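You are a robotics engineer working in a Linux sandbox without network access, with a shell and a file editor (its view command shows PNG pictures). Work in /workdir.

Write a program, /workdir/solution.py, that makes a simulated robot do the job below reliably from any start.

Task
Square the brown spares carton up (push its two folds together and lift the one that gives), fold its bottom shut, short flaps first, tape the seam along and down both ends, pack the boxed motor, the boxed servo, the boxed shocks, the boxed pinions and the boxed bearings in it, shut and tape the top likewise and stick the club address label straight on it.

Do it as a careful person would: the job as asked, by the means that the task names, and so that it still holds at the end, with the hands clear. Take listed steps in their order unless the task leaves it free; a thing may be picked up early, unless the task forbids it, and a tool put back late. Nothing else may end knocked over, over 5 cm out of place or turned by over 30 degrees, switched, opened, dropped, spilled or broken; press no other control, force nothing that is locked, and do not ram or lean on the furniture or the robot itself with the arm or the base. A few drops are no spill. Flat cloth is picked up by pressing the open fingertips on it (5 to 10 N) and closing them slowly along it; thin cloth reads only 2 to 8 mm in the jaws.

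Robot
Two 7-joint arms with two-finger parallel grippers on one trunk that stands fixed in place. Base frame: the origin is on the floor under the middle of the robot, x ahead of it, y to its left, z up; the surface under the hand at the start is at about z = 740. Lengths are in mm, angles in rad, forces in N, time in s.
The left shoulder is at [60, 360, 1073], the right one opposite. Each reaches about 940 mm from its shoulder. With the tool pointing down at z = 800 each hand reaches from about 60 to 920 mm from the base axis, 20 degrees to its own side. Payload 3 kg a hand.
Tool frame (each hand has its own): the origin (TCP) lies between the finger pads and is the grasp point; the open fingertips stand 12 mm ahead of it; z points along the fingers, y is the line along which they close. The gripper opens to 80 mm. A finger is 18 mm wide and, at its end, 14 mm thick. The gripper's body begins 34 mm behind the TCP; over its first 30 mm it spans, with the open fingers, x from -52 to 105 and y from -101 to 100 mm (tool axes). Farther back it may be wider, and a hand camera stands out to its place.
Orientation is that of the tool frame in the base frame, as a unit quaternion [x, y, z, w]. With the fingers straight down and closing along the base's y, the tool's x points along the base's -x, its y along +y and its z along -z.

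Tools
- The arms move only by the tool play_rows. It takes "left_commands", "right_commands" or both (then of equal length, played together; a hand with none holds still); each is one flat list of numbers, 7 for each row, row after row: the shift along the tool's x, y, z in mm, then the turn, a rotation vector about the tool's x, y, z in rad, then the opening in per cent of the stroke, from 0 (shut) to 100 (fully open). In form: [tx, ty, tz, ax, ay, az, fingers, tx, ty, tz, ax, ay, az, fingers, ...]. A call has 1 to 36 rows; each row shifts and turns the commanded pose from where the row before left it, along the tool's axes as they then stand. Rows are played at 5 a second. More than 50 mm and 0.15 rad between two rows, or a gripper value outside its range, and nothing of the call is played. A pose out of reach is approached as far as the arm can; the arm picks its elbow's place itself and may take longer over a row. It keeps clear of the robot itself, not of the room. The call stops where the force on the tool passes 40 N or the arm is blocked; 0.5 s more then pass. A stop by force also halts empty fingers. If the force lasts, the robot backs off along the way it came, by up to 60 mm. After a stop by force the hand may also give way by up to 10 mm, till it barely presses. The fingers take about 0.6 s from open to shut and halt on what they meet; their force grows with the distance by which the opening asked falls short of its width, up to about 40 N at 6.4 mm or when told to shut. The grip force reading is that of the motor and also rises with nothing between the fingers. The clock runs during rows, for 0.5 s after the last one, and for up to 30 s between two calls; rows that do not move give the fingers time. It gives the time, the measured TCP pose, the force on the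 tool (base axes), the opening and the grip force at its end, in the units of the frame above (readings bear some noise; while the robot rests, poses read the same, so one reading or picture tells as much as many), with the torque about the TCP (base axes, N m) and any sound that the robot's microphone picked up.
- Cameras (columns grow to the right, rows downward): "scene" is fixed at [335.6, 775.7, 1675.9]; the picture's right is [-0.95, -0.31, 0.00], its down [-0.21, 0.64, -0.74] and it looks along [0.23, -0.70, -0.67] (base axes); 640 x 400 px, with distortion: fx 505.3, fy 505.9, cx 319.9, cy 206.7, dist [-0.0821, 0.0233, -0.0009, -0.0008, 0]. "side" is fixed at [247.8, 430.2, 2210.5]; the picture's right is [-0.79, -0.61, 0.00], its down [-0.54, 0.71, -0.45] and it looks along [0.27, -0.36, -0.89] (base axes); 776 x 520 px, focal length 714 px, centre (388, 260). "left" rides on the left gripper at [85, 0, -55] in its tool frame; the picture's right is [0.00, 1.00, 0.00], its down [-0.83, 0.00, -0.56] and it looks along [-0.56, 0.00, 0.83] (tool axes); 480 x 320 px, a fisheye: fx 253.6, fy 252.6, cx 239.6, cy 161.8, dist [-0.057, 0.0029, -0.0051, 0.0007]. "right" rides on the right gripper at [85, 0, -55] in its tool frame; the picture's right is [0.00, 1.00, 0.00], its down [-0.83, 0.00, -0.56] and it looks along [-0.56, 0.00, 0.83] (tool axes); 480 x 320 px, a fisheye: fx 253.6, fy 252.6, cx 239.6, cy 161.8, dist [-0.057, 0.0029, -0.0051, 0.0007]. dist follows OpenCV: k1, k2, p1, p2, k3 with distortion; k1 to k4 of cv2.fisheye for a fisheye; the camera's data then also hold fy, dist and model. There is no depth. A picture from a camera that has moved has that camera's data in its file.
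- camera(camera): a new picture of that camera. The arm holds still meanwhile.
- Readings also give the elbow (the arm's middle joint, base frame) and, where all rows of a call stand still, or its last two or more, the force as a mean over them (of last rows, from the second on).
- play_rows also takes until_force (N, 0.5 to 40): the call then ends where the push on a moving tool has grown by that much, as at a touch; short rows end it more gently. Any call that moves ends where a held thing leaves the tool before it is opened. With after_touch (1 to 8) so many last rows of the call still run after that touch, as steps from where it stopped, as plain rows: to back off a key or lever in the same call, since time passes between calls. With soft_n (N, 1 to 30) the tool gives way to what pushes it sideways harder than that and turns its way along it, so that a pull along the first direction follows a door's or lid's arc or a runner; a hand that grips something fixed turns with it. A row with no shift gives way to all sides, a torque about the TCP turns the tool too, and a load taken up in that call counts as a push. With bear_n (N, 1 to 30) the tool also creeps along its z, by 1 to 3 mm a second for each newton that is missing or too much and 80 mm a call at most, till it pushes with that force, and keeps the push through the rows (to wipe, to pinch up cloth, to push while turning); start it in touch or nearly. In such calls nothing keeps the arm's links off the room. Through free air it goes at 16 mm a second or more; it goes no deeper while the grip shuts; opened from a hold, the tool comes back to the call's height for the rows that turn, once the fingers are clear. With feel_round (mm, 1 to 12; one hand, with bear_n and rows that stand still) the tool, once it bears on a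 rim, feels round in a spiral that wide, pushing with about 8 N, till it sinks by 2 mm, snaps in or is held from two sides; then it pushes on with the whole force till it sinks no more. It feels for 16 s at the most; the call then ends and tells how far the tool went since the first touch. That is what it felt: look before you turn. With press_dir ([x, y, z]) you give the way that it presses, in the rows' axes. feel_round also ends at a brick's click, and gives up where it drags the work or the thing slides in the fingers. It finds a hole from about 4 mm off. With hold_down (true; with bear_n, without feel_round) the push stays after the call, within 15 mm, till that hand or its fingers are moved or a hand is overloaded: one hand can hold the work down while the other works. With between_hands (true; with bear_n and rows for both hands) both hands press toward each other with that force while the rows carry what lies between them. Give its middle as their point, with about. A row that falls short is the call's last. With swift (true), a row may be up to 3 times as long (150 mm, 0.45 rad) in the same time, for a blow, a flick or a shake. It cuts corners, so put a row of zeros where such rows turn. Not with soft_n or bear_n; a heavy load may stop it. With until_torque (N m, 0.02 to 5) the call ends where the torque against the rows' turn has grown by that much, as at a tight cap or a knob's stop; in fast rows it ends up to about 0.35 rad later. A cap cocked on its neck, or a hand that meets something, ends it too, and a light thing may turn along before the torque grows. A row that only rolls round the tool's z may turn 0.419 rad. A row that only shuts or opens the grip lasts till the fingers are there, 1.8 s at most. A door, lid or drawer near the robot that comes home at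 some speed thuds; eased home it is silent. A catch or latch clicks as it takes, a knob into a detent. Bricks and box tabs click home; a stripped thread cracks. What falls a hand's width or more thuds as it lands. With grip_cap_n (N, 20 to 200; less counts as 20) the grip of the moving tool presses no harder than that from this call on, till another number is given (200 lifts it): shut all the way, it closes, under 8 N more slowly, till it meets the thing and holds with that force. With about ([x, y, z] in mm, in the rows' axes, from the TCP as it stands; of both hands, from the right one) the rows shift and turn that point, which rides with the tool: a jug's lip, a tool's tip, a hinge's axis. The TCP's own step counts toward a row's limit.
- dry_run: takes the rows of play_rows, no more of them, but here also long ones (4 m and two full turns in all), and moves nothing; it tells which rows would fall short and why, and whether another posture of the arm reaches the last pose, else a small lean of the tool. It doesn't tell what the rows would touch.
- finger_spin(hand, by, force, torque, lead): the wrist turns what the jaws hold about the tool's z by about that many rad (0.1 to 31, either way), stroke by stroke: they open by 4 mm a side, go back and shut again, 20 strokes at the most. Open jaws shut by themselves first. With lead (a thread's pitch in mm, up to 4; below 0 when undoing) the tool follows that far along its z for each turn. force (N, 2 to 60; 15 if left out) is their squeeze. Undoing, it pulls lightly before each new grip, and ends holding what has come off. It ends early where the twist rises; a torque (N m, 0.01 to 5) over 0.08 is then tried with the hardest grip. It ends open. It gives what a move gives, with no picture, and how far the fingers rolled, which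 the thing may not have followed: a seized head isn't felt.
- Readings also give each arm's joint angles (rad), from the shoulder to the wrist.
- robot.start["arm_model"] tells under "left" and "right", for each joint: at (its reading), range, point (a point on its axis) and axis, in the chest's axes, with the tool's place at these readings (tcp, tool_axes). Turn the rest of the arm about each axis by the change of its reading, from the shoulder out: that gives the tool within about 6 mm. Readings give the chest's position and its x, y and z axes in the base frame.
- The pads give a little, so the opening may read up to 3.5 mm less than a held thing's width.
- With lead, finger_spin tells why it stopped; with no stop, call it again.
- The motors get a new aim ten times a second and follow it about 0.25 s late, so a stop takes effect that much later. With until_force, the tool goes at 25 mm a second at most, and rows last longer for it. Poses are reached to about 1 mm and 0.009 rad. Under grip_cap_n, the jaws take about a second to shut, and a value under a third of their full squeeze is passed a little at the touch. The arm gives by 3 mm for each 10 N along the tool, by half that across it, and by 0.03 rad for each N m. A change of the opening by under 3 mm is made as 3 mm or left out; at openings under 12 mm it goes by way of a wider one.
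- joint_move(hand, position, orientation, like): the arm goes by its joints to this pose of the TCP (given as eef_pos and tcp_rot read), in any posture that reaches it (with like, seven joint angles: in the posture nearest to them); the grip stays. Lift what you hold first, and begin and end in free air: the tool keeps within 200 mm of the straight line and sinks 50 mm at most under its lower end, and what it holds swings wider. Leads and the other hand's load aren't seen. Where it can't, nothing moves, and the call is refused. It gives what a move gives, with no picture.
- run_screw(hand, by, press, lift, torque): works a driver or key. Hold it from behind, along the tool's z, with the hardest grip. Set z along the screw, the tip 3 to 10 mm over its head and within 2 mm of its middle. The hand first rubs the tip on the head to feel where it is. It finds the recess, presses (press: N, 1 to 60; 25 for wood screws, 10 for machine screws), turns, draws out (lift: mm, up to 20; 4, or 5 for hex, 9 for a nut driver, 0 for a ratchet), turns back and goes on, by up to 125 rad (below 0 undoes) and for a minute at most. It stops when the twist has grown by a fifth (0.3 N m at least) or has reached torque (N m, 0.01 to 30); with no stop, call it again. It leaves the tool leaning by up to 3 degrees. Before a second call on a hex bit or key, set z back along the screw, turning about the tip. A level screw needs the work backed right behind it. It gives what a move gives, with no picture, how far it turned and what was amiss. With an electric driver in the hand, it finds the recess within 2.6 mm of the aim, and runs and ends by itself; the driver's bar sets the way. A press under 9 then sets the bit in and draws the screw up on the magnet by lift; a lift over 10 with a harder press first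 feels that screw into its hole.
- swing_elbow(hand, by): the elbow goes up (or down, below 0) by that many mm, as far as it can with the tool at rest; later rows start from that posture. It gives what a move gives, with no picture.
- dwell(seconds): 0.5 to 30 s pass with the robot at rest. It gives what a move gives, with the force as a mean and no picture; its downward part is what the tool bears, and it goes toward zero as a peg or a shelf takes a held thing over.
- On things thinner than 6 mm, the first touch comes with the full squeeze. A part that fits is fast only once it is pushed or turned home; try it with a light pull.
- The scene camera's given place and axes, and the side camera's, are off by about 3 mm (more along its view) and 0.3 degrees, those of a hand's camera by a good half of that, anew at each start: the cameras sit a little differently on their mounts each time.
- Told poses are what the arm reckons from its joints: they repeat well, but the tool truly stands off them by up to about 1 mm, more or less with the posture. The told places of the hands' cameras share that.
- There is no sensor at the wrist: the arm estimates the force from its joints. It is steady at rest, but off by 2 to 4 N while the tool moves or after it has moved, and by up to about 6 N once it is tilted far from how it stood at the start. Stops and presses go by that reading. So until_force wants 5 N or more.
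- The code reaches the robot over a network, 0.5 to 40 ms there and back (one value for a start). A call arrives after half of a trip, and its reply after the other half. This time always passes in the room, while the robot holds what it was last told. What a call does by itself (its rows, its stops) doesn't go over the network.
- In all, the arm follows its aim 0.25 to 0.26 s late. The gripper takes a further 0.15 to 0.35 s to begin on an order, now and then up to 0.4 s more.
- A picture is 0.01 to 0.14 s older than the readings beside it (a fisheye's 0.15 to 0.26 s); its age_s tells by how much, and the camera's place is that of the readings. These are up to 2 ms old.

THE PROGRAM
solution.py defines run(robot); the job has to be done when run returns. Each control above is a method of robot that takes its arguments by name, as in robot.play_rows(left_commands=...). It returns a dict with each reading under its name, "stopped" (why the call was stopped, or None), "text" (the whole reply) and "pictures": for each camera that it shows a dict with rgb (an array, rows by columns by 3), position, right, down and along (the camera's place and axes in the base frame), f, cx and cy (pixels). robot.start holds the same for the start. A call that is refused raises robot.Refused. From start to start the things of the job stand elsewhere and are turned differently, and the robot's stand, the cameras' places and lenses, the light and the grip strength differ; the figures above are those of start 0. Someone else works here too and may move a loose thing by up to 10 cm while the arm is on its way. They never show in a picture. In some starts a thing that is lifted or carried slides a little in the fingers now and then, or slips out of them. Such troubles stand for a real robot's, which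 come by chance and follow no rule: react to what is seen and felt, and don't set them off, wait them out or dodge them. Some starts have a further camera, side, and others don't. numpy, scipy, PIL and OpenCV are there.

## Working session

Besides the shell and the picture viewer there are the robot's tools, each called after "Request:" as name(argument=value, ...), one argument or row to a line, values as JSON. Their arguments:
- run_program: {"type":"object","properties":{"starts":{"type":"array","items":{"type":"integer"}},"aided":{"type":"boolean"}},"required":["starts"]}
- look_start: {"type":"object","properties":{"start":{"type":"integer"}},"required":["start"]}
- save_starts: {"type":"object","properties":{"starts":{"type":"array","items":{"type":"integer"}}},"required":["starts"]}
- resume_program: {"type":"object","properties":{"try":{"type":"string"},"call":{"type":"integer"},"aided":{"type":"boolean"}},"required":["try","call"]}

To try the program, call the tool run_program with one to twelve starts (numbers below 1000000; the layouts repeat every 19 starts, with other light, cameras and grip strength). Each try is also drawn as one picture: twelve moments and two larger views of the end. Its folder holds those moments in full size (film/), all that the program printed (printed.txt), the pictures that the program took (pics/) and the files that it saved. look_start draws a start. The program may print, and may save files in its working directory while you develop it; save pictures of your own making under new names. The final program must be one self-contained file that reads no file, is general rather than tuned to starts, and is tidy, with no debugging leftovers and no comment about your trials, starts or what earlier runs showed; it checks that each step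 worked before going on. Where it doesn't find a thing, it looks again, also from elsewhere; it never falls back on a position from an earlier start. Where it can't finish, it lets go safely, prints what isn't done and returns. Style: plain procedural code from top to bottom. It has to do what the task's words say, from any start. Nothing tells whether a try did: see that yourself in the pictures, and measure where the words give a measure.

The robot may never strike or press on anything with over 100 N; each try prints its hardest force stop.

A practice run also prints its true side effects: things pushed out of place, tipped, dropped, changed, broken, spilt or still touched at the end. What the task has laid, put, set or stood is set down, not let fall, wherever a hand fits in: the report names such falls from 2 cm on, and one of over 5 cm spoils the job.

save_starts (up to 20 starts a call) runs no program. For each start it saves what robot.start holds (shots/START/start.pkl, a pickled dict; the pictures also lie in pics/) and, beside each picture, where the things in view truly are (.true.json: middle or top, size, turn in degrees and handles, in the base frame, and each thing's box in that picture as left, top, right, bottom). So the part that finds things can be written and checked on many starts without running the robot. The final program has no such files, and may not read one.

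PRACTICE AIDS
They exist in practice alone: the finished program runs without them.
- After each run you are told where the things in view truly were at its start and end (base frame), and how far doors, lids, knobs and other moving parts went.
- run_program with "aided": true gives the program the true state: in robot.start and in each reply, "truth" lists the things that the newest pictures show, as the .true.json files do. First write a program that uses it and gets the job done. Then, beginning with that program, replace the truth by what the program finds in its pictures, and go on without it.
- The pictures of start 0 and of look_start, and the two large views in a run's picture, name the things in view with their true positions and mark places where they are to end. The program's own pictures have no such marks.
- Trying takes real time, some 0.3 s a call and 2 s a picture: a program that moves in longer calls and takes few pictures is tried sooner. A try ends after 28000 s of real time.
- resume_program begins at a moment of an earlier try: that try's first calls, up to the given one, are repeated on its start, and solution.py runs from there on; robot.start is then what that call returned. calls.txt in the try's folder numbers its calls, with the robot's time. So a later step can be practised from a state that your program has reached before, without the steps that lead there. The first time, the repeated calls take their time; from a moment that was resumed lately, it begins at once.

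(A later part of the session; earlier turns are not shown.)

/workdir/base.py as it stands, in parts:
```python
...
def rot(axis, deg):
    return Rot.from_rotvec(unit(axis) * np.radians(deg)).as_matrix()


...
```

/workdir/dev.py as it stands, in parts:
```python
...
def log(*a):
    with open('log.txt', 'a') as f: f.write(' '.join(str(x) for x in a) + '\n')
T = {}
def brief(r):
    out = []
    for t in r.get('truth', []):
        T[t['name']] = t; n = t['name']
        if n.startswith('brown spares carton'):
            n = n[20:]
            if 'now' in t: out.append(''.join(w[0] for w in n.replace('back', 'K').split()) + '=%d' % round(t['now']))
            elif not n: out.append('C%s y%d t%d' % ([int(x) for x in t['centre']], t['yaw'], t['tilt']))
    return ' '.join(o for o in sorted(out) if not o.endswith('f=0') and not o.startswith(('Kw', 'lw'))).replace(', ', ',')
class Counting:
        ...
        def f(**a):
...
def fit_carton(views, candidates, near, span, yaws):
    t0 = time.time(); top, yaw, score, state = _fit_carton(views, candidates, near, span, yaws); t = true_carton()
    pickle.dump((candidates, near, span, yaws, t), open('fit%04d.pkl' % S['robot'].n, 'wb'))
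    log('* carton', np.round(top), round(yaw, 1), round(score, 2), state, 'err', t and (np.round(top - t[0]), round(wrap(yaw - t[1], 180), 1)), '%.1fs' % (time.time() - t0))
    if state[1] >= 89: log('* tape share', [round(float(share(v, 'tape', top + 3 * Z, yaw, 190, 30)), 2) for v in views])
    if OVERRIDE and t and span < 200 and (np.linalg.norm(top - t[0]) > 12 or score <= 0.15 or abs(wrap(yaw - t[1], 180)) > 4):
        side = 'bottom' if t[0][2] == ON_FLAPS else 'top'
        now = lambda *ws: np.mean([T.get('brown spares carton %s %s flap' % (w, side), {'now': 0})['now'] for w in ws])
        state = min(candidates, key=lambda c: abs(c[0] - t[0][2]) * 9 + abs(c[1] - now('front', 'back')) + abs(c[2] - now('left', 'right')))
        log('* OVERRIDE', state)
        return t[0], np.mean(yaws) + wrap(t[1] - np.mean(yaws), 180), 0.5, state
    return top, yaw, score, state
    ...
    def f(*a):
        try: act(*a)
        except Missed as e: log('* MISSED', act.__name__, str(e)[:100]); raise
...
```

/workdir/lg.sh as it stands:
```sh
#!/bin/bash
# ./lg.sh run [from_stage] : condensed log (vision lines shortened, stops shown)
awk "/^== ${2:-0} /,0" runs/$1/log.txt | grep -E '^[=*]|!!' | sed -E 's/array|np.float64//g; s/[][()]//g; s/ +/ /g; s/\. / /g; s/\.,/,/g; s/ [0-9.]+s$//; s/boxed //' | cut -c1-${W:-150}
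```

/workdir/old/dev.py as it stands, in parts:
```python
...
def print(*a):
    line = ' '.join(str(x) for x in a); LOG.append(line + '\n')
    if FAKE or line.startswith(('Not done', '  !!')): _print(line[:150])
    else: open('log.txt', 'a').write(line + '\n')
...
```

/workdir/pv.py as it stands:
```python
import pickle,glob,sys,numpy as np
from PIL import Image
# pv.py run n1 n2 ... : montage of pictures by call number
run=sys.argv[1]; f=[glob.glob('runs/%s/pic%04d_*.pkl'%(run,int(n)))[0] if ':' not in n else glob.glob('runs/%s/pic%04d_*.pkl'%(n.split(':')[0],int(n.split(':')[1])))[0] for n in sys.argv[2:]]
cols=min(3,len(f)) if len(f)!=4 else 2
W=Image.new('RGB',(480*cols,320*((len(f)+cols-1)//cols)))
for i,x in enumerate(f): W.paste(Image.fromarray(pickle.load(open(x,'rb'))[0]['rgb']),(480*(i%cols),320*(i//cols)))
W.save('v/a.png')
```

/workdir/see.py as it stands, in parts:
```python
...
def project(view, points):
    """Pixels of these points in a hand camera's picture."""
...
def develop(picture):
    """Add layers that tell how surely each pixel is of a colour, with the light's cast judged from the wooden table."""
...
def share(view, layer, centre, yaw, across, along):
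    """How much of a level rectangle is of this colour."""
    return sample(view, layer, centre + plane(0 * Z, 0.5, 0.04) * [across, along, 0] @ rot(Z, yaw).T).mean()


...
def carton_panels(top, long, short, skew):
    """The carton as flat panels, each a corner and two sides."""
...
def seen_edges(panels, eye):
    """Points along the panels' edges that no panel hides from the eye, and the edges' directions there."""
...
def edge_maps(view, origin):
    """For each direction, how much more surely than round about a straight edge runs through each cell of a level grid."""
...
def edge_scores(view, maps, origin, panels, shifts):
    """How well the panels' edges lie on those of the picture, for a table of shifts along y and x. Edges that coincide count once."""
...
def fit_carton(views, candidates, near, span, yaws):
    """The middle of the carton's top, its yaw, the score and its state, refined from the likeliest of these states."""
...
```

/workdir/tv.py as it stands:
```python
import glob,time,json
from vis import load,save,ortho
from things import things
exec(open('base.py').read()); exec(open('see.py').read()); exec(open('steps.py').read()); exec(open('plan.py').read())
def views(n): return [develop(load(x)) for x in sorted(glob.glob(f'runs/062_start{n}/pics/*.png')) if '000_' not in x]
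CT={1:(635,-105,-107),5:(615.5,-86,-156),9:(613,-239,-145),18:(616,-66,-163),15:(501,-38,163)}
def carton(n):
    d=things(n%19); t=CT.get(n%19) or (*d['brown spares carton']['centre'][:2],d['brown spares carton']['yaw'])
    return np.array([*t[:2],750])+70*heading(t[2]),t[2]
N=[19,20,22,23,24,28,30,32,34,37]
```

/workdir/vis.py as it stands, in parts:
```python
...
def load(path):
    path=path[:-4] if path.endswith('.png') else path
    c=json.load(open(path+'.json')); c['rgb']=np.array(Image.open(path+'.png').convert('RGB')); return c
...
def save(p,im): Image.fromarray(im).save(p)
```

```bash
cd /workdir && cat > sl.sh <<'E'
#!/bin/bash
# short condensed log
W=${W:-230} ./lg.sh $1 $2 | sed -E 's/ C[-0-9,]+ y-?[0-9]+ t[0-9]+//; s/left hand out of reach, approached as far as the arm can/LOOR/; s/right hand out of reach, approached as far as the arm can/ROOR/; s/ [A-Za-z]+=-?[0-9]+//g; s/the force on the tool changed by as much.*/touch/; s/the force on the tool passed its limit at/FORCE/; s/the readings are from.*//' | grep -v 'by_the_ends:5\|put:6.*touch' | cut -c1-${C:-130}
E
cat > tl.sh <<'E'
#!/bin/bash
# tape log: run stage
awk "/^== $2 /,/^== $(($2+1)) /" runs/$1/log.txt | grep -E 'until_rip|tape:|MISSED|along_wall' | sed -E 's/^ [0-9]+ //; s/ L[^ ]+ w[^ ]+ R([^ ]+) w[^ ]+/ \1/; s/ C\[.*(heard:)/ \1/; s/ C\[.*$//; s/until_rip:4/u/; s/tape://; s/heard://; s/, /,/g; s/ [A-Za-z]+=-?[0-9]+//g' | awk '{ if ($1=="*") printf "MISS\n   "; else if ($1=="u") printf "u%s%s", ($3?"["$2"]":""), ($3?$3" ":""); else if ($3) printf "%s:%s ", $1, $3; else if ($1==13||$1==15) printf "|" }'; echo
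E
chmod +x sl.sh tl.sh; for r in 57 59 63 64 68 75; do for s in 6 11; do echo -n "$r/$s: "; ./tl.sh 074_start$r $s; done; done; ./sl.sh 074_start57 5 | head -40
```

```text
57/6: uuu[5,4,-4]rip uuuu[9,4,-6]rip uuuuu[7,2,-6]rip |16:rip 21:rip 27:rip,rip,rip u[-2,4,-8]rip uuu[-5,3,-5]rip uuuuu[-3,4,-5]rip 36:snap u[7,3,-4]rip uuuu[8,5,-5]rip uuuuu[6,3,-7]rip 13:rip 21:rip,rip 27:rip,rip,rip u[-3,3,-4]rip uu[-5,4,-4]rip uuuuuu[-4,4,-6]rip 36:snap uuuuu[6,8,-5]rip uuu[9,4,-4]rip uuuuu[8,4,-6]rip |16:rip 21:rip 27:rip,rip,rip u[-4,4,-5]rip uuu[-6,4,-2]rip uuuuu[-7,3,-4]rip 35:snap u[2,2,-4]rip uuuuuuuuMISS
   
57/11: 
59/6: uuuu[7,0,-5]rip uuu[7,0,-4]rip uuuuu[7,0,-4]rip |16:rip 21:rip 27:rip,rip,rip u[-3,0,-3]rip uuu[-4,0,-3]rip uuuuu[-5,0,-3]rip 35:snap 
59/11: uuuu[5,0,-5]rip uuu[7,0,-5]rip uuuuu[7,0,-4]rip |16:rip 21:rip 27:rip,rip,rip u[-4,0,-4]rip uuu[-7,0,-3]rip uuuuu[-5,1,-4]rip 35:snap 
63/6: uuuu[4,2,-7]rip uuuu[6,3,-9]rip uuuuu[6,3,-8]rip |16:rip 21:rip 27:rip,rip,rip uu[-4,2,-8]rip uuu[-5,4,-7]rip uuuuu[-6,3,-4]rip 36:snap 
63/11: uuuu[6,3,-8]rip uuuu[6,2,-8]rip uuuu[6,4,-7]rip |16:rip 21:rip,rip 27:rip,rip,rip u[-4,4,-4]rip uu[-7,3,-5]rip uuuuu[-6,5,-5]rip 35:snap 
64/6: uuuu[3,0,-3]rip uuu[4,0,-2]rip uuuuu[5,-1,-2]rip |16:rip 21:rip 27:rip,rip,rip u[-7,0,-3]rip uuu[-9,0,-2]rip uuuuu[-9,-1,-2]rip 35:snap uuu[2,0,-2]rip uuu[4,0,-3]rip uuuuu[2,1,-3]rip |16:rip 21:rip 27:rip,rip,rip u[-7,0,-2]rip uuu[-7,0,-2]rip uuuuu[-6,0,-2]rip 35:snap 
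64/11: 
68/6: uuuuu[2,0,-3]rip uuu[2,0,-4]rip uuuuu[2,0,-5]rip |16:rip 21:rip 27:rip,rip,rip u[-8,0,-3]rip uu[-7,0,-4]rip uuuuu[-7,1,-3]rip 36:snap 
68/11: 
75/6: u[6,2,-1]rip uuu[7,2,-2]rip uuuuu[8,1,-4]rip 13:rip 21:rip,rip 27:rip,rip,rip uu[-2,3,-1]rip uu[-4,0,0]rip uuuuu[-4,2,-1]rip 36:snap 
75/11: u[4,1,0]rip uu[6,-1,-2]rip uuuuuu[5,-1,-3]rip |16:rip 21:rip 27:rip,rip,rip uuu[-3,1,0]rip uuu[-6,3,0]rip uuuuu[-7,1,1]rip 36:snap 
== 5 fold the bottom call 185 03:38:56
 189 fold_short:8 L0,-1,0 w60.0 R0,0,0 w60.0 !! LOOR: row 6 row 6: the arm would meet the other arm; short by 27.0 mm and 0.105 ra
* MISSED fold_short out of reach
* carton 546 -69 912 -2.0 35.59 912, -50, 3, 4 err -0, -0, 0, 0.0
* carton 544 -69 912 -1.5 45.61 912, -50, 88, 0 err -0, -0, 0, -0.5
* carton 543 -61 912 -1.5 33.32 912, 55, -27, 0 err 0, 1, 0, -0.5
== 6 tape the bottom call 226 03:41:05
* red tape gun 721 -399 11 0.73 err -3, -1, 1
* carton 546 -58 912 -2.0 34.0 912, -25, -32, 0 err 2, 2, 0, -1.0
* red tape gun 720 -402 12 0.75 err -4, -2, 1
* carton 548 -59 912 -1.0 33.53 912, -25, -32, 0 err 1, 1, 0, 0.0
* red tape gun 721 -403 13 0.74 err -3, -1, 1
* carton 548 -60 912 0.0 34.84 912, 5, -32, 0 err 1, -0, 0, 1.0
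* red tape gun 721 -404 14 0.75 err -3, -2, 0
* MISSED use_gun the tape does not take on an end wall
* carton 539 -60 912 -2.5 32.74 912, 5, -22, 0 err 2, 1, 0, -0.5
* FAILED Failed'the tape does not hold'
```

```bash
cd /workdir && grep -h "tape share" runs/074_*/log.txt | tr '\n' ' '; ls runs/074_start57/fit*; ./sl.sh 074_start64 6 | head -8; python3 - <<'E'
import glob,re
for r in (57,64):
    print(r,[int(re.findall(r'fit(\d+)',f)[0]) for f in sorted(glob.glob(f'runs/074_start{r}/fit*'))])
E
cat bench.py | head -30
```

```text
* tape share [1.0, 1.0] * tape share [1.0, 1.0] * tape share [0.44, 0.36] * tape share [1.0, 1.0] * tape share [1.0, 1.0] * tape share [0.43, 0.37] * tape share [1.0, 1.0] * tape share [1.0, 1.0] * tape share [1.0, 0.95] * tape share [1.0, 0.91] * tape share [0.46, 0.23] runs/074_start57/fit0009.pkl
runs/074_start57/fit0085.pkl
runs/074_start57/fit0096.pkl
runs/074_start57/fit0110.pkl
runs/074_start57/fit0114.pkl
runs/074_start57/fit0119.pkl
runs/074_start57/fit0130.pkl
runs/074_start57/fit0148.pkl
runs/074_start57/fit0162.pkl
runs/074_start57/fit0173.pkl
runs/074_start57/fit0184.pkl
runs/074_start57/fit0196.pkl
runs/074_start57/fit0213.pkl
runs/074_start57/fit0225.pkl
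runs/074_start57/fit0294.pkl
runs/074_start57/fit0361.pkl
runs/074_start57/fit0433.pkl
runs/074_start57/fit0477.pkl
== 6 tape the bottom call 259 03:42:11
* red tape gun 672 -447 11 0.74 err -2, 1, 1
* carton 548 -114 912 0.0 32.94 912, 5, 18, 2 err -2, 1, 0, 0.0
* red tape gun 671 -445 12 0.75 err -3, 1, 1
* carton 550 -114 912 0.0 30.79 912, 90, -17, 0 err -1, 1, 0, -1.0
* tape share 1.0, 1.0
== 7 turn the carton over call 400 03:47:01
* carton 556 -125 843 0.0 28.75 843, 0, 3, 0 err -1, -0, 0, 0.0
57 [9, 85, 96, 110, 114, 119, 130, 148, 162, 173, 184, 196, 213, 225, 294, 361, 433, 477]
64 [9, 163, 174, 192, 207, 218, 229, 246, 258, 329, 398, 413, 425, 437, 449, 466, 487, 505, 525, 545, 566]
# benchmark: best score near the truth against best score elsewhere (coarse stage)
import sys,pickle,re
exec(open('tv.py').read())
def pk(run,n): 
    v,T=pickle.load(open(glob.glob('runs/%s/pic%04d_*.pkl'%(run,n))[0],'rb')); return v,T
def cases(pattern='0[67]*'):
    out=[]
    for f in sorted(glob.glob('runs/%s/fit*.pkl'%pattern)):
        run,n=f.split('/')[1],int(f[-8:-4]); c,near,span,yaws,t=pickle.load(open(f,'rb'))
        if span>200 or t is None or run=='068_start24' or len(glob.glob('runs/%s/pic%04d_left.pkl'%(run,n-1)))==0: continue
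        if np.linalg.norm((t[0]-near)[:2])>100 or abs(wrap(t[1]-np.mean(yaws),180))>np.ptp(yaws)/2 or np.ptp(yaws)>30: continue
        out.append((run,n,c,near,span,yaws,t))
    return out
def tables(views,c,near,span,yaws,step=3.0):
    shapes={s:carton_edges(*s) for s in c}; level=np.mean([e[...,2].mean() for e in shapes.values()]); shapes={s:e-level*Z for s,e in shapes.items()}
    centre=np.array([*near[:2],level]); size=max(abs(np.vstack(s)[...,:2]).max() for s in shapes.values())*1.3+15; middle=round(size/step)
    for yaw in yaws:
        R,scores=rot(Z,yaw),dict.fromkeys(shapes,0)
        for view in views:
            layers,eye=line_maps(view,plane(centre,size+span,step,yaw),step),(view['position']-centre)@R
            for key,shape in shapes.items():
                cells=[(eye+(part-eye)*eye[2]/(eye[2]-part[...,2:]))[...,:2]/step+middle for part in shape]
                for layer,kernel in zip(layers,line_stencil(cells,2*middle+1,step)): scores[key]=scores[key]+cv2.matchTemplate(layer,kernel,cv2.TM_CCORR)/len(views)
        for key,t in scores.items():
            g=(np.arange(len(t))-(len(t)-1)/2)*step; yield key,yaw,t,centre[:2]+g[None,:,None]*R[:2,0]+g[:,None,None]*R[:2,1]
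def margin(case,V):
    run,n,c,near,span,yaws,t=case; good,bad=-1,-1
    for key,yaw,tb,P in tables(V,c,near,span,yaws):
        d=np.linalg.norm(P-t[0][:2],axis=-1); ok=(d<12)&(key[0]==t[0][2])&(abs(wrap(yaw-t[1],180))<6.1)
        if ok.any(): good=max(good,tb[ok].max())
```

```bash
cd /workdir && cat > sf.py <<'E'
# sf.py run n [state...] : show a carton fit overlay on both pictures
import sys,glob,pickle,time
exec(open('base.py').read()); exec(open('see.py').read()); exec(open('steps.py').read()); exec(open('plan.py').read())
from PIL import Image
def pk(run,n): return pickle.load(open(glob.glob('runs/%s/pic%04d_*.pkl'%(run,n))[0],'rb'))
def overlay(v,top,yaw,state,col=(255,0,255),im=None):
    im=v['rgb'].copy() if im is None else im
    panels=carton_panels(*state)@rot(Z,yaw).T+[top*[1,1,0],0*Z,0*Z]
    for x,y in project(v,seen_edges(panels,np.array(v['position']))[0]): cv2.circle(im,(int(round(x)),int(round(y))),0,col,-1)
    return im
if __name__=='__main__':
    rows=[]
    for arg in sys.argv[1:]:
        run,n=arg.split(':'); n=int(n); c,near,span,yaws,t=pickle.load(open('runs/%s/fit%04d.pkl'%(run,n),'rb'))
        V=[develop(pk(run,k)[0]) for k in (n-1,n)]; r=fit_carton(V,c,near,span,yaws); print(r)
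        rows.append(np.hstack([overlay(v,r[0],r[1],r[3]) for v in V]))
    Image.fromarray(np.vstack(rows)).resize((1440,480*len(rows)),Image.LANCZOS).save('v/a.png')
E
python3 sf.py 074_start57:294 074_start64:329
```

```text
(array([546.5       , -57.52828631, 912.        ]), np.float64(-2.0), 34.002986907958984, (912, -25, -32, 0))
(array([ 548.        , -113.56751153,  912.        ]), np.float64(0.0), 32.941184997558594, (912, 5, 18, 2))
```

View /workdir/v/a.png

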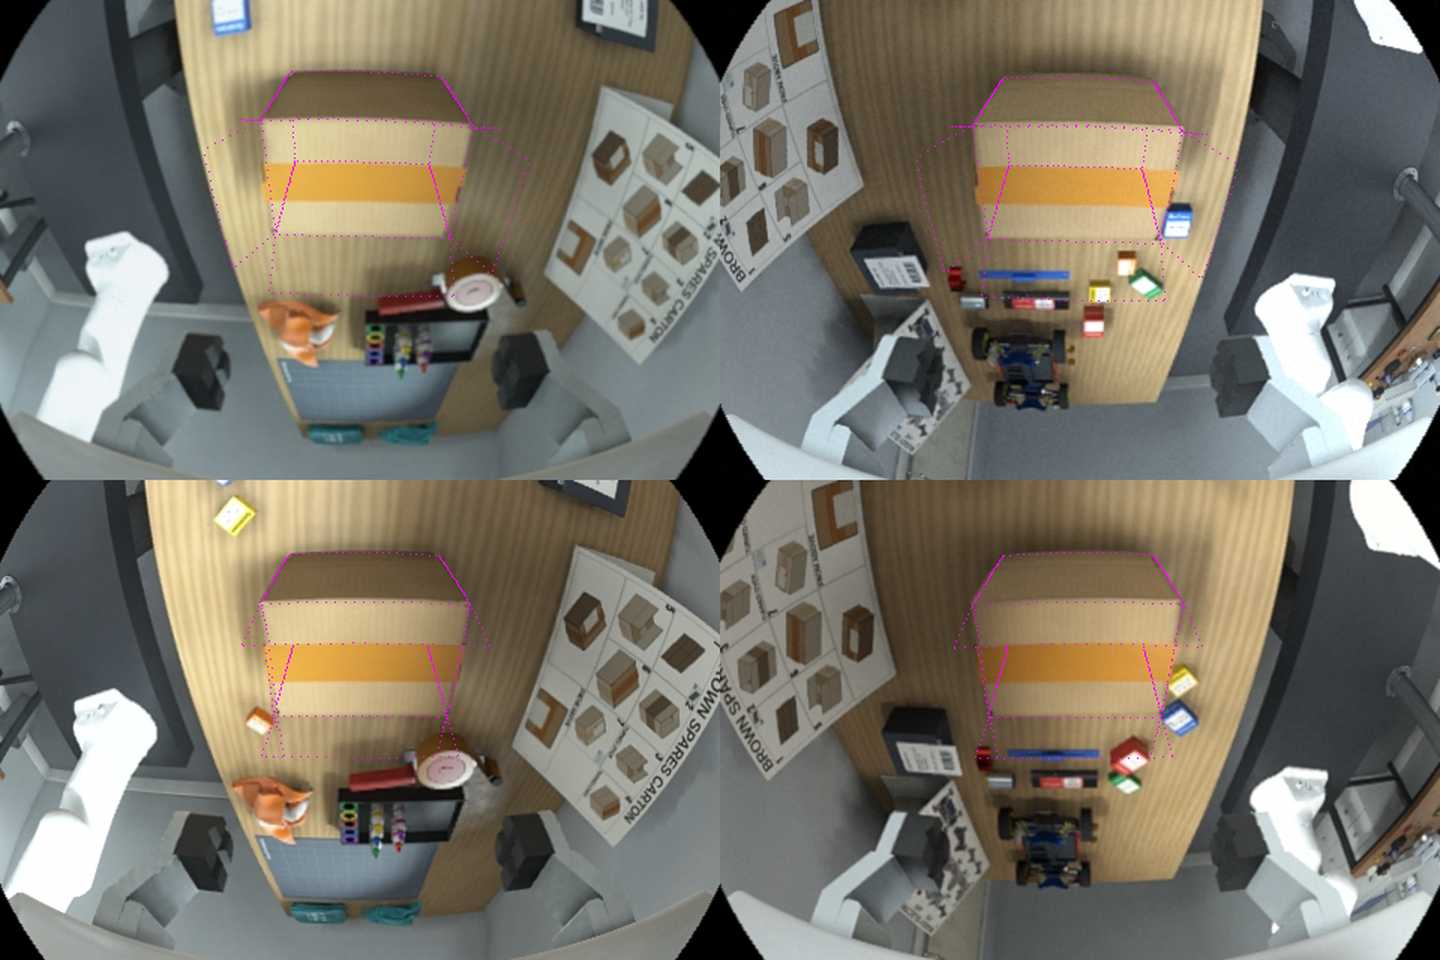

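```bash
cd /workdir && cat > t6.py <<'E'
# per logged fit: score and weight of a grid of states at the logged pose
import re
exec(open('sf.py').read().split("if __name__")[0])
out=[]
def weight(view,origin,panels):
    return edge_scores(view,np.ones((8,3,3),np.float32),origin,panels,np.zeros(1))[0,0]
for run in sys.argv[2:]:
    L=open('runs/%s/log.txt'%run).read().split('\n'); F=sorted(glob.glob('runs/%s/fit*.pkl'%run)); k=-1; stage=0; last=''
    res=[]
    for l in L:
        if l.startswith('=='): stage=int(l.split()[1])
        m=re.match(r'\* carton \[ *([-\d.]+) +([-\d.]+) +([-\d.]+) *\] ([-\d.]+) ([\d.]+) \(([^)]*)\)',l)
        if m: res.append((stage,np.array([float(x) for x in m.groups()[:3]]),float(m.group(4)),eval(m.group(6))))
    ns=[int(f[-8:-4]) for f in F]
    res=[r for r in res if r[0]>0]; ns=[n for n in ns if pickle.load(open('runs/%s/fit%04d.pkl'%(run,n),'rb'))[2]<200]
    assert len(res)==len(ns),(run,len(res),len(ns))
    seen=set()
    for n,(stage,top,yaw,st) in zip(ns,res):
        if st[0] not in (912,843) or (stage,st[1]//20,st[2]//30) in seen: continue
        seen.add((stage,st[1]//20,st[2]//30))
        P=[pk(run,j) for j in (n-1,n)]; V=[develop(p[0]) for p in P]; T=P[1][1]
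        maps=[edge_maps(v,top) for v in V]; tab={}
        for long in sorted({-75,-70,-50,-45,-25,-10,0,5,20,35,40,45,50,55,89,90,st[1]}):
            for short in sorted({-47,-42,-30,0,18,45,70,88,st[2]}):
                panels=carton_panels(st[0],long,short,st[3])@rot(Z,yaw).T+[top*[1,1,0],0*Z,0*Z]
                tab[long,short]=(np.mean([edge_scores(v,m,top,panels,np.arange(-3,3.1,1)) for v,m in zip(V,maps)],axis=0).max(),np.mean([weight(v,top,panels) for v in V]))
        side='bottom' if st[0]==912 else 'top'; now=lambda w: round(T.get('brown spares carton '+w,{'now':999})['now'])
        out.append((run,n,stage,st,[now('%s %s flap'%(w,side)) for w in ('front','back','left','right')],tab,[round(float(share(v,'tape',top+3*Z,yaw,190,30)),2) for v in V]))
pickle.dump(out,open(sys.argv[1],'wb'))
E
time (python3 t6.py /tmp/a.pkl 074_start{47,57,59,61,63,70} & python3 t6.py /tmp/b.pkl 074_start{64,68,71,75}; wait); cat > t7.py <<'E'
import pickle
C=pickle.load(open('/tmp/a.pkl','rb'))+pickle.load(open('/tmp/b.pkl','rb'))
for run,n,stage,st,tr,tab,sh in C:
    r=[max(tab,key=lambda k:tab[k][0]-p*tab[k][1]) for p in (0,0.08,0.15,0.22,0.3)]
    k=r[2]
    if len(set((a//15,b//25) for a,b in r))>1 or stage in (6,11): print(run[-2:],n,stage,tr,str(r).replace(' ',''),'%.0f/%.0f'%tab[k],sh)
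print(len(C),'min mean',sorted(round(c[5][max(c[5],key=lambda k:c[5][k][0]-.15*c[5][k][1])][0]/c[5][max(c[5],key=lambda k:c[5][k][0]-.15*c[5][k][1])][1],2) for c in C)[::6], 'tape untaped',max(max(c[6]) for c in C if c[2] not in (6,11,12)))
E
python3 t7.py
```

```text
47 163 3 [0, 0, 0, 0] [(0,0),(0,0),(0,0),(0,0),(89,0)] 35/197 [0.0, 0.27]
47 174 3 [0, 0, 0, 0] [(0,3),(0,3),(0,3),(0,3),(89,3)] 32/191 [0.0, 0.63]
47 185 4 [-49, -48, 0, 0] [(-50,0),(-50,0),(-50,0),(-50,88),(-50,88)] 44/212 [0.0, 0.71]
47 196 5 [-49, -48, 0, 0] [(-50,0),(-50,0),(-50,0),(-50,88),(-50,88)] 44/212 [0.0, 0.72]
57 162 3 [0, 0, 0, 0] [(0,-2),(0,0),(0,0),(0,0),(89,88)] 30/197 [0.0, 0.18]
57 173 3 [0, 0, 0, 0] [(0,3),(0,3),(0,3),(89,0),(89,0)] 27/192 [0.0, 0.52]
57 184 4 [-48, -47, 0, 0] [(-50,0),(-50,0),(-50,0),(-50,88),(-50,88)] 37/212 [0.0, 0.51]
57 196 5 [-48, -47, 0, 0] [(-50,0),(-50,0),(-50,0),(-50,88),(-50,88)] 38/213 [0.0, 0.57]
57 225 5 [49, 51, 88, 88] [(55,-27),(55,-27),(55,88),(55,88),(55,88)] 27/121 [0.02, 0.02]
57 294 6 [90, 90, 90, 90] [(-25,-32),(90,-32),(90,88),(90,88),(90,88)] 26/124 [1.0, 1.0]
57 433 6 [90, 90, 90, 90] [(-25,-32),(90,-32),(90,-32),(90,18),(90,18)] 32/161 [1.0, 1.0]
57 477 6 [90, 90, 90, 90] [(-25,-22),(90,-22),(90,88),(90,88),(90,88)] 27/124 [1.0, 1.0]
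59 133 3 [0, 0, 0, 0] [(0,0),(0,0),(0,0),(0,0),(89,88)] 31/197 [0.0, 0.23]
59 144 3 [0, 0, 0, 0] [(0,3),(0,3),(0,3),(0,3),(89,3)] 33/191 [0.0, 0.66]
59 155 4 [-49, -48, 0, 0] [(-50,3),(-50,3),(-50,3),(-50,88),(-50,88)] 40/212 [0.0, 0.71]
59 166 5 [-49, -48, 0, 0] [(-50,0),(-50,0),(-50,0),(-50,88),(-50,88)] 41/213 [0.0, 0.71]
59 199 5 [-49, -48, 0, 0] [(-50,-27),(-50,-27),(-50,88),(-50,88),(89,88)] 29/157 [0.0, 0.69]
59 229 5 [50, 47, 88, 88] [(50,-27),(50,-27),(50,88),(50,88),(50,88)] 33/124 [0.0, 0.02]
59 299 6 [90, 90, 90, 90] [(90,-27),(90,-27),(90,-27),(90,18),(90,18)] 41/161 [1.0, 1.0]
59 313 7 [1, 1, 0, 0] [(0,0),(0,0),(0,0),(0,0),(89,18)] 40/190 [0.0, 0.35]
59 355 8 [-72, -71, -48, -49] [(-75,-37),(-75,-37),(-75,-37),(-75,18),(-75,18)] 53/201 [0.0, 0.18]
59 369 9 [-72, -71, -48, -49] [(-75,-37),(-75,-37),(-75,-37),(-75,18),(-75,18)] 55/202 [0.0, 0.16]
59 582 11 [90, 90, 90, 90] [(90,18),(90,18),(90,18),(90,18),(90,18)] 28/121 [1.0, 1.0]
61 128 3 [0, 0, 0, 0] [(0,-2),(0,0),(0,0),(89,0),(89,0)] 34/197 [0.0, 0.24]
61 150 4 [-50, -47, 0, 0] [(-50,0),(-50,0),(-50,0),(-50,0),(-50,88)] 48/213 [0.0, 0.73]
61 161 5 [-50, -47, 0, 0] [(-50,0),(-50,0),(-50,0),(-50,0),(-50,88)] 49/212 [0.0, 0.65]
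61 172 5 [-50, -47, 0, 0] [(-50,0),(-50,0),(-50,0),(-50,0),(-50,88)] 49/212 [0.0, 0.67]
63 129 3 [0, 0, 0, 0] [(0,-2),(0,-2),(0,0),(0,0),(89,0)] 39/197 [0.0, 0.21]
63 151 4 [-49, -48, 0, 0] [(-50,0),(-50,0),(-50,0),(-50,18),(89,0)] 45/213 [0.0, 0.39]
63 162 5 [-49, -48, 0, 0] [(-50,0),(-50,0),(-50,0),(-50,88),(-50,88)] 42/213 [0.0, 0.61]
63 191 5 [49, 51, 88, 88] [(50,-37),(50,-37),(50,88),(50,88),(50,88)] 33/124 [0.0, 0.0]
63 262 6 [90, 90, 90, 90] [(90,-47),(90,-47),(90,-47),(90,88),(90,88)] 51/160 [1.0, 1.0]
63 276 7 [1, 1, 0, 0] [(0,-2),(0,0),(0,0),(0,0),(0,0)] 39/190 [0.0, 0.28]
63 305 8 [-71, -73, -49, -50] [(-70,-47),(-70,-47),(-70,-47),(-70,18),(-70,18)] 58/202 [0.0, 0.15]
63 325 9 [-71, -73, -49, -50] [(-70,-47),(-70,-47),(-70,-47),(-70,18),(-70,18)] 55/202 [0.0, 0.1]
63 460 10 [-71, -73, -49, -50] [(-70,-47),(-70,-47),(-70,-47),(-70,18),(-70,18)] 55/202 [0.03, 0.16]
63 596 11 [90, 90, 90, 90] [(90,-27),(90,18),(90,18),(90,18),(90,18)] 39/121 [1.0, 1.0]
63 631 12 [90, 90, 90, 90] [(90,-27),(90,18),(90,18),(90,18),(90,18)] 34/121 [0.42, 0.37]
70 150 4 [-48, -48, 0, 0] [(-50,0),(-50,0),(-50,0),(-50,0),(89,0)] 46/211 [0.0, 0.73]
70 161 5 [-48, -48, 0, 0] [(-50,-47),(-50,88),(-50,88),(-50,88),(89,88)] 31/156 [0.0, 0.59]
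70 191 5 [50, 51, 90, 90] [(55,13),(55,13),(55,88),(55,88),(55,88)] 34/123 [0.01, 0.01]
70 219 6 [52, 52, 89, 89] [(55,13),(55,13),(55,88),(55,88),(55,88)] 37/124 [0.0, 0.02]
64 207 3 [0, 0, 0, 0] [(0,-2),(0,-2),(0,-2),(0,-2),(89,88)] 32/205 [0.0, 0.27]
64 229 4 [-48, -48, 0, 0] [(-50,0),(-50,0),(-50,0),(-50,0),(89,0)] 40/213 [0.0, 0.77]
64 329 6 [90, 90, 90, 90] [(5,18),(5,18),(90,18),(90,18),(90,18)] 28/124 [1.0, 1.0]
64 398 6 [90, 90, 90, 90] [(5,18),(90,18),(90,18),(90,18),(90,18)] 30/123 [1.0, 1.0]
64 413 7 [1, 0, 0, 0] [(0,0),(0,0),(0,0),(89,0),(89,0)] 31/190 [0.0, 0.37]
64 466 8 [-72, -70, -48, -51] [(-75,-42),(-75,-42),(-75,-42),(-75,18),(-75,18)] 50/201 [0.0, 0.25]
64 487 9 [-72, -70, -48, -51] [(-75,-42),(-75,-42),(-75,-42),(-75,18),(-75,18)] 50/201 [0.0, 0.23]
68 192 3 [0, 0, 0, 0] [(0,0),(0,0),(0,0),(0,0),(89,0)] 36/197 [0.0, 0.16]
68 215 4 [-48, -48, 0, 0] [(-50,0),(-50,0),(-50,0),(-50,0),(89,0)] 44/209 [0.0, 0.61]
68 226 5 [-48, -48, 0, 0] [(-50,0),(-50,0),(-50,0),(-50,0),(-50,88)] 46/210 [0.0, 0.67]
68 277 5 [49, 48, 88, 89] [(50,28),(50,88),(50,88),(50,88),(50,88)] 36/124 [0.0, 0.01]
68 347 6 [90, 90, 90, 90] [(90,-27),(90,88),(90,88),(90,88),(90,88)] 38/124 [1.0, 1.0]
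68 390 8 [-73, -71, -48, -48] [(-75,-42),(-75,-42),(-75,-42),(-75,-42),(-75,18)] 54/201 [0.01, 0.15]
68 410 9 [-73, -71, -48, -48] [(-70,-42),(-70,-42),(-70,-42),(-70,-42),(-70,18)] 53/202 [0.0, 0.15]
68 565 10 [-73, -71, -48, -48] [(-70,-42),(-70,-42),(-70,-42),(-70,-42),(-70,18)] 53/203 [0.04, 0.17]
71 160 3 [0, 0, 0, 0] [(0,-2),(0,-2),(0,-2),(0,-2),(89,0)] 36/205 [0.0, 0.19]
71 182 4 [-49, -48, 0, 0] [(-50,0),(-50,0),(-50,0),(-50,0),(-50,88)] 50/212 [0.0, 0.66]
71 193 5 [-49, -48, 0, 0] [(-50,0),(-50,0),(-50,0),(-50,0),(-50,88)] 50/212 [0.0, 0.6]
71 204 5 [-49, -48, 0, 0] [(-50,0),(-50,0),(-50,0),(-50,0),(-50,88)] 50/212 [0.0, 0.74]
71 215 5 [-49, -48, 0, 0] [(-50,-47),(-50,-47),(-50,88),(-50,88),(89,88)] 28/155 [0.0, 0.65]
75 171 3 [0, 0, 0, 0] [(0,0),(0,0),(0,0),(0,0),(89,0)] 40/197 [0.02, 0.18]
75 182 3 [0, 0, 0, 0] [(0,3),(0,3),(0,3),(0,3),(89,3)] 33/192 [0.01, 0.53]
75 193 4 [-49, -48, 0, 0] [(-45,0),(-45,0),(-45,0),(-45,18),(-45,88)] 49/217 [0.0, 0.48]
75 222 5 [49, 50, 87, 88] [(50,-30),(50,-30),(50,88),(50,88),(50,88)] 39/124 [0.01, 0.0]
75 288 6 [90, 90, 90, 90] [(90,-32),(90,-32),(90,18),(90,18),(90,18)] 49/123 [1.0, 0.95]
75 331 8 [-74, -70, -49, -49] [(-70,-42),(-70,-42),(-70,18),(-70,18),(-70,18)] 50/154 [0.02, 0.14]
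75 351 9 [-74, -70, -49, -49] [(-70,-42),(-70,-42),(-70,-42),(-70,18),(-70,18)] 56/203 [0.01, 0.13]
75 553 11 [90, 90, 90, 90] [(90,3),(90,18),(90,18),(90,18),(90,18)] 42/121 [1.0, 0.91]
98 min mean [np.float32(0.14), np.float32(0.17), np.float32(0.18), np.float32(0.19), np.float32(0.2), np.float32(0.21), np.float32(0.22), np.float32(0.23), np.float32(0.23), np.float32(0.24), np.float32(0.26), np.float32(0.27), np.float32(0.28), np.float32(0.29), np.float32(0.31), np.float32(0.31), np.float32(0.35)] tape untaped 0.77
real	1m47.791s
user	3m7.287s
sys	0m0.491s
```

```bash
cd /workdir && ./sl.sh 074_start69; ./sl.sh 074_start70 6; grep -h "tape gun" runs/074_*/log.txt | awk '{print $(NF-5), $0}' | grep -o "\] [-0-9]* [0-9.]*" | awk '{printf "%s ", $3}'; echo; grep -h -A3 "label" runs/074_*/log.txt | grep "carton.*750" | sed -E 's/.*\] //; s/ \(750.*//' | tr '\n' ';'; ls runs/074_start70/pic* | tail -6; python3 pv.py 074_start69 4 5 8 9 074_start70:$(ls runs/074_start70/pic*right* | tail -2 | head -1 | grep -o 'pic[0-9]*' | cut -c4-) 074_start70:$(ls runs/074_start70/pic*right* | tail -1 | grep -o 'pic[0-9]*' | cut -c4-)
```

```text
== 0 find the things call 0 03:30:48
* motor 516 137 174 0.87 err -4, 2, 1
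* servo 511 48 113 0.86 err -4, 3, -2
* shocks 421 118 15 0.88 err -4, -2, 1
* pinions 622 33 72 0.73 err 1, -0, 0
* bearings 710 78 38 0.76 err -1, -2, 0
* red tape gun 621 -452 9 0.71 err None
* club address label 820 141 3 0.8 err -5, 3, 0
* carton 659 -206 750 -108.0 15.66 750, 0, 0, 0 err -22, -67, -138, 0.0
* carton 660 -206 750 -108.0 15.26 750, 0, 0, 0 err 0, -0, 0, 0.0
* carton 660 -206 750 -108.0 15.12 750, 0, 0, 0 err 0, -1, 0, 0.0
* FAILED Failed'the carton is not to be seen'
== 6 tape the bottom call 192 03:39:52
* red tape gun 724 -307 9 0.73 err -2, 0, 2
 211 tape:9 L-1,0,6 w51.6 R-3,-1,2 w0.0 !! stopped in row 1 right hand: the held thing left the tool; the commanded pose is now th
* MISSED use_gun stopped in row 1 right hand: the held thing left the tool; the commanded pose is now the measured 
* carton 504 -62 912 2.0 40.4 912, 55, 13, 2 err -2, 0, 0, 0.0
* red tape gun 786 -258 12 0.36 err 101, -16, 28
* red tape gun 785 -231 -19 0.32 err 100, 11, -3
* FAILED Failed'the tape gun is not to be seen'
0.73 0.71 0.73 0.75 0.74 0.75 0.72 0.73 0.74 0.72 0.69 0.72 0.72 0.72 0.74 0.75 0.73 0.68 0.7 0.71 0.75 0.73 0.36 0.32 0.7 0.76 0.73 0.75 
-146.0 20.03;-97.5 20.41;-65.0 18.47;-147.5 16.03;-77.0 18.18;-76.0 19.72;-62.5 21.17;-107.0 17.09;-108.0 15.66;-54.5 17.55;-101.5 18.15;-162.5 17.96;257_right.json
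257_right.png
261_right.json
261_right.png
264_right.json
264_right.png
```

View /workdir/v/a.png

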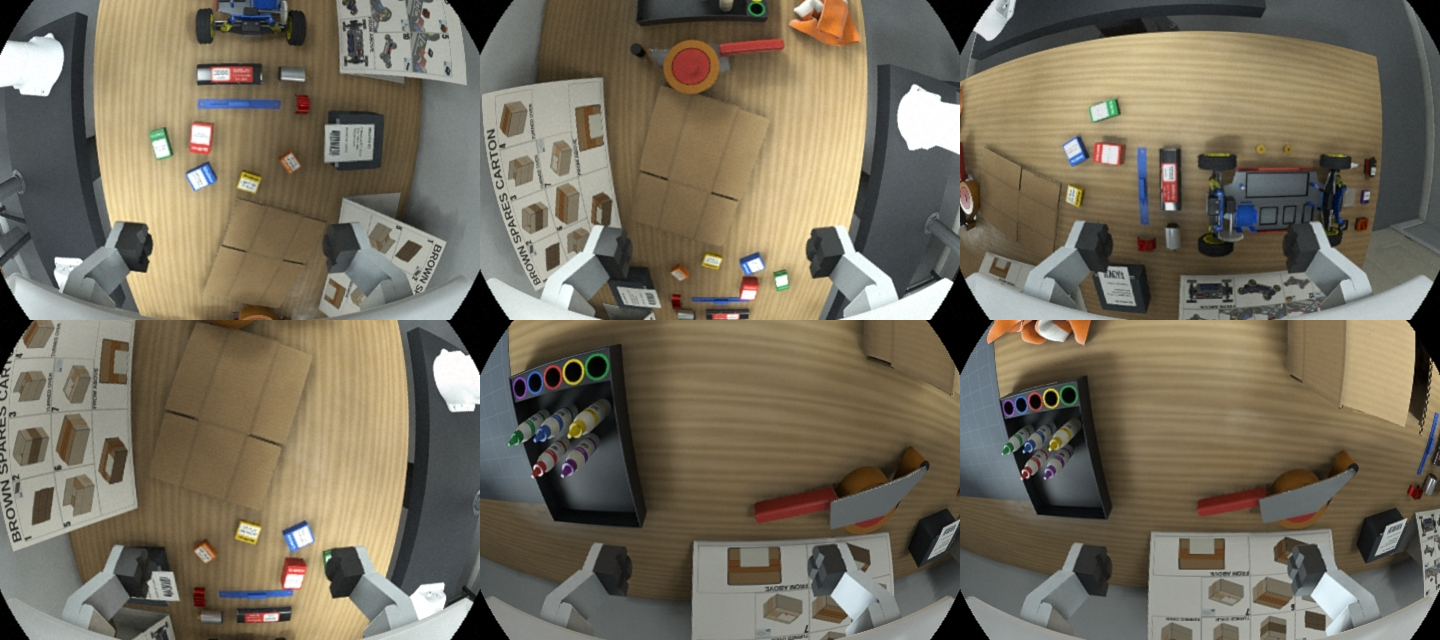

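```bash
cd /workdir && awk '/^== 6 /,0' runs/074_start70/log.txt | sed -E 's/C\[[^]]*\] y-?[0-9]+ t[0-9]+//; s/ [A-Za-z]+=-?[0-9]+//g' | cut -c1-250 | head -24; sed -n '200,213p' runs/074_start70/calls.txt | tr '\n' ';'; python3 - <<'E'
import pickle,glob
for r in (57,59,63,64,68,70,75):
  for f in sorted(glob.glob(f'runs/074_start{r}/pic*_right.pkl')):
    v,T=pickle.load(open(f,'rb'))
    g=T.get('red tape gun')
    if r==70 and g and int(f[-14:-10])>190: print(f[-14:-10],g['centre'],g['yaw'],g['tilt'])
E
grep -B1 -A0 "hold_shut:4" runs/074_start{57,59,63,64,68,70,75}/log.txt | grep take_gun | sed -E 's/runs.074_start//; s/.log.txt. / /' | cut -c1-60
```

```text
== 6 tape the bottom call 192  03:39:52
 193 use_gun:3 L-2,1,1 w79.9 R-1,0,2 w79.9  
 194 use_gun:4 L-2,1,1 w79.9 R-1,-1,1 w79.9  
* red tape gun [ 724. -307.] 9 0.73 err (array([-2.,  0.]), 2)
 196 take_gun:5 L-2,0,1 w79.9 R-1,0,1 w43.9  
 197 take_gun:6 L-2,0,1 w79.9 R0,0,2 w43.9  
 198 take_gun:7 L-2,0,1 w79.9 R-1,0,2 w43.9  
 199 take_gun:9 L-2,0,1 w79.9 R-1,0,1 w43.9  
 200 take_gun:10 L-2,0,1 w79.9 R-1,1,1 w21.8  
 201 take_gun:13 L-1,0,1 w79.9 R-2,-1,-4 w21.8  
 202 take_gun:14 L-2,0,1 w79.9 R-3,0,-4 w21.8  
 203 take_gun:1 L-2,0,1 w79.9 R-3,0,-4 w21.8  
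 205 hold_shut:4 L-1,0,-2 w79.9 R-3,-1,-4 w21.8  
 206 hold_shut:8 L0,0,-1 w79.9 R-3,-2,-3 w21.8  
 207 hold_shut:8 L1,0,2 w64.1 R-3,-2,-3 w21.8  
 208 hold_shut:8 L0,-1,3 w52.1 R-3,-2,-3 w21.8  
 209 hold_shut:8 L0,-1,19 w51.1 R-3,-2,-3 w21.8  
 210 tape:8 L-2,-1,20 w51.1 R-4,-2,2 w27.4  
 211 tape:9 L-1,0,6 w51.6 R-3,-1,2 w0.0  !! stopped in row 1 (right hand): the held thing left the tool; the commanded pose is now the measured one
* MISSED use_gun stopped in row 1 (right hand): the held thing left the tool; the commanded pose is now the measured 
 212 draw_back:5 L0,-1,6 w51.6 R-3,0,2 w50.2  
 213 draw_back:7 L0,1,-1 w52.3 R-3,0,0 w50.2  
 214 lift_hands:3 L-2,-2,-2 w52.1 R-3,-1,0 w50.2  
 215 rest:6 L0,0,2 w79.9 R0,-1,1 w79.9  
200 438.4 s play_rows;201 442.3 s play_rows;202 444.2 s play_rows;203 445.3 s dwell;204 445.3 s camera;205 447.3 s play_rows;206 449.0 s play_rows;207 450.0 s play_rows;208 450.9 s play_rows;209 452.0 s play_rows;210 453.6 s play_rows;211 454.6 s play_rows;212 456.6 s play_rows;213 457.7 s play_rows;0191 [726.0, -307.0, 769.0] 7.0 0
0195 [726.0, -307.0, 769.0] 7.0 0
0204 [685.0, -242.0, 1039.0] -97.0 89
0219 [685.0, -242.0, 1040.0] -106.0 89
0223 [685.0, -242.0, 1040.0] -106.0 89
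0226 [685.0, -242.0, 1040.0] -106.0 89
57 237 take_gun:1 L-4,0,1 w80.0 R1,3,-6 w21.8 C[539,-133,861
57 306 take_gun:1 L-1,1,1 w80.0 R2,4,-6 w21.8 C[541,-131,861
57 374 take_gun:1 L-1,0,1 w80.0 R4,2,-6 w21.8 C[543,-132,861
57 445 take_gun:1 L1,0,1 w80.0 R1,4,-6 w21.8 C[544,-131,861]
59 241 take_gun:1 L1,1,1 w80.0 R0,0,-3 w21.9 C[541,-154,861]
59 524 take_gun:1 L1,1,-1 w80.0 R1,0,-4 w21.9 C[551,-154,792
63 203 take_gun:1 L0,0,1 w79.9 R0,2,-8 w21.8 C[552,-130,861]
63 539 take_gun:1 L-1,1,1 w79.9 R1,4,-6 w21.8 C[555,-141,792
64 270 take_gun:1 L-1,0,0 w80.1 R-2,-1,-3 w22.0 C[547,-189,8
64 341 take_gun:1 L-1,0,-2 w80.1 R-3,1,-3 w22.0 C[549,-187,8
68 289 take_gun:1 L0,-1,0 w79.9 R-3,0,-5 w21.8 C[547,-250,86
70 203 take_gun:1 L-2,0,1 w79.9 R-3,0,-4 w21.8 C[510,-134,86
75 234 take_gun:1 L0,-1,0 w79.9 R0,1,-2 w21.8 C[545,-134,861
75 496 take_gun:1 L0,0,-1 w79.9 R3,0,0 w21.8 C[554,-145,792]
```

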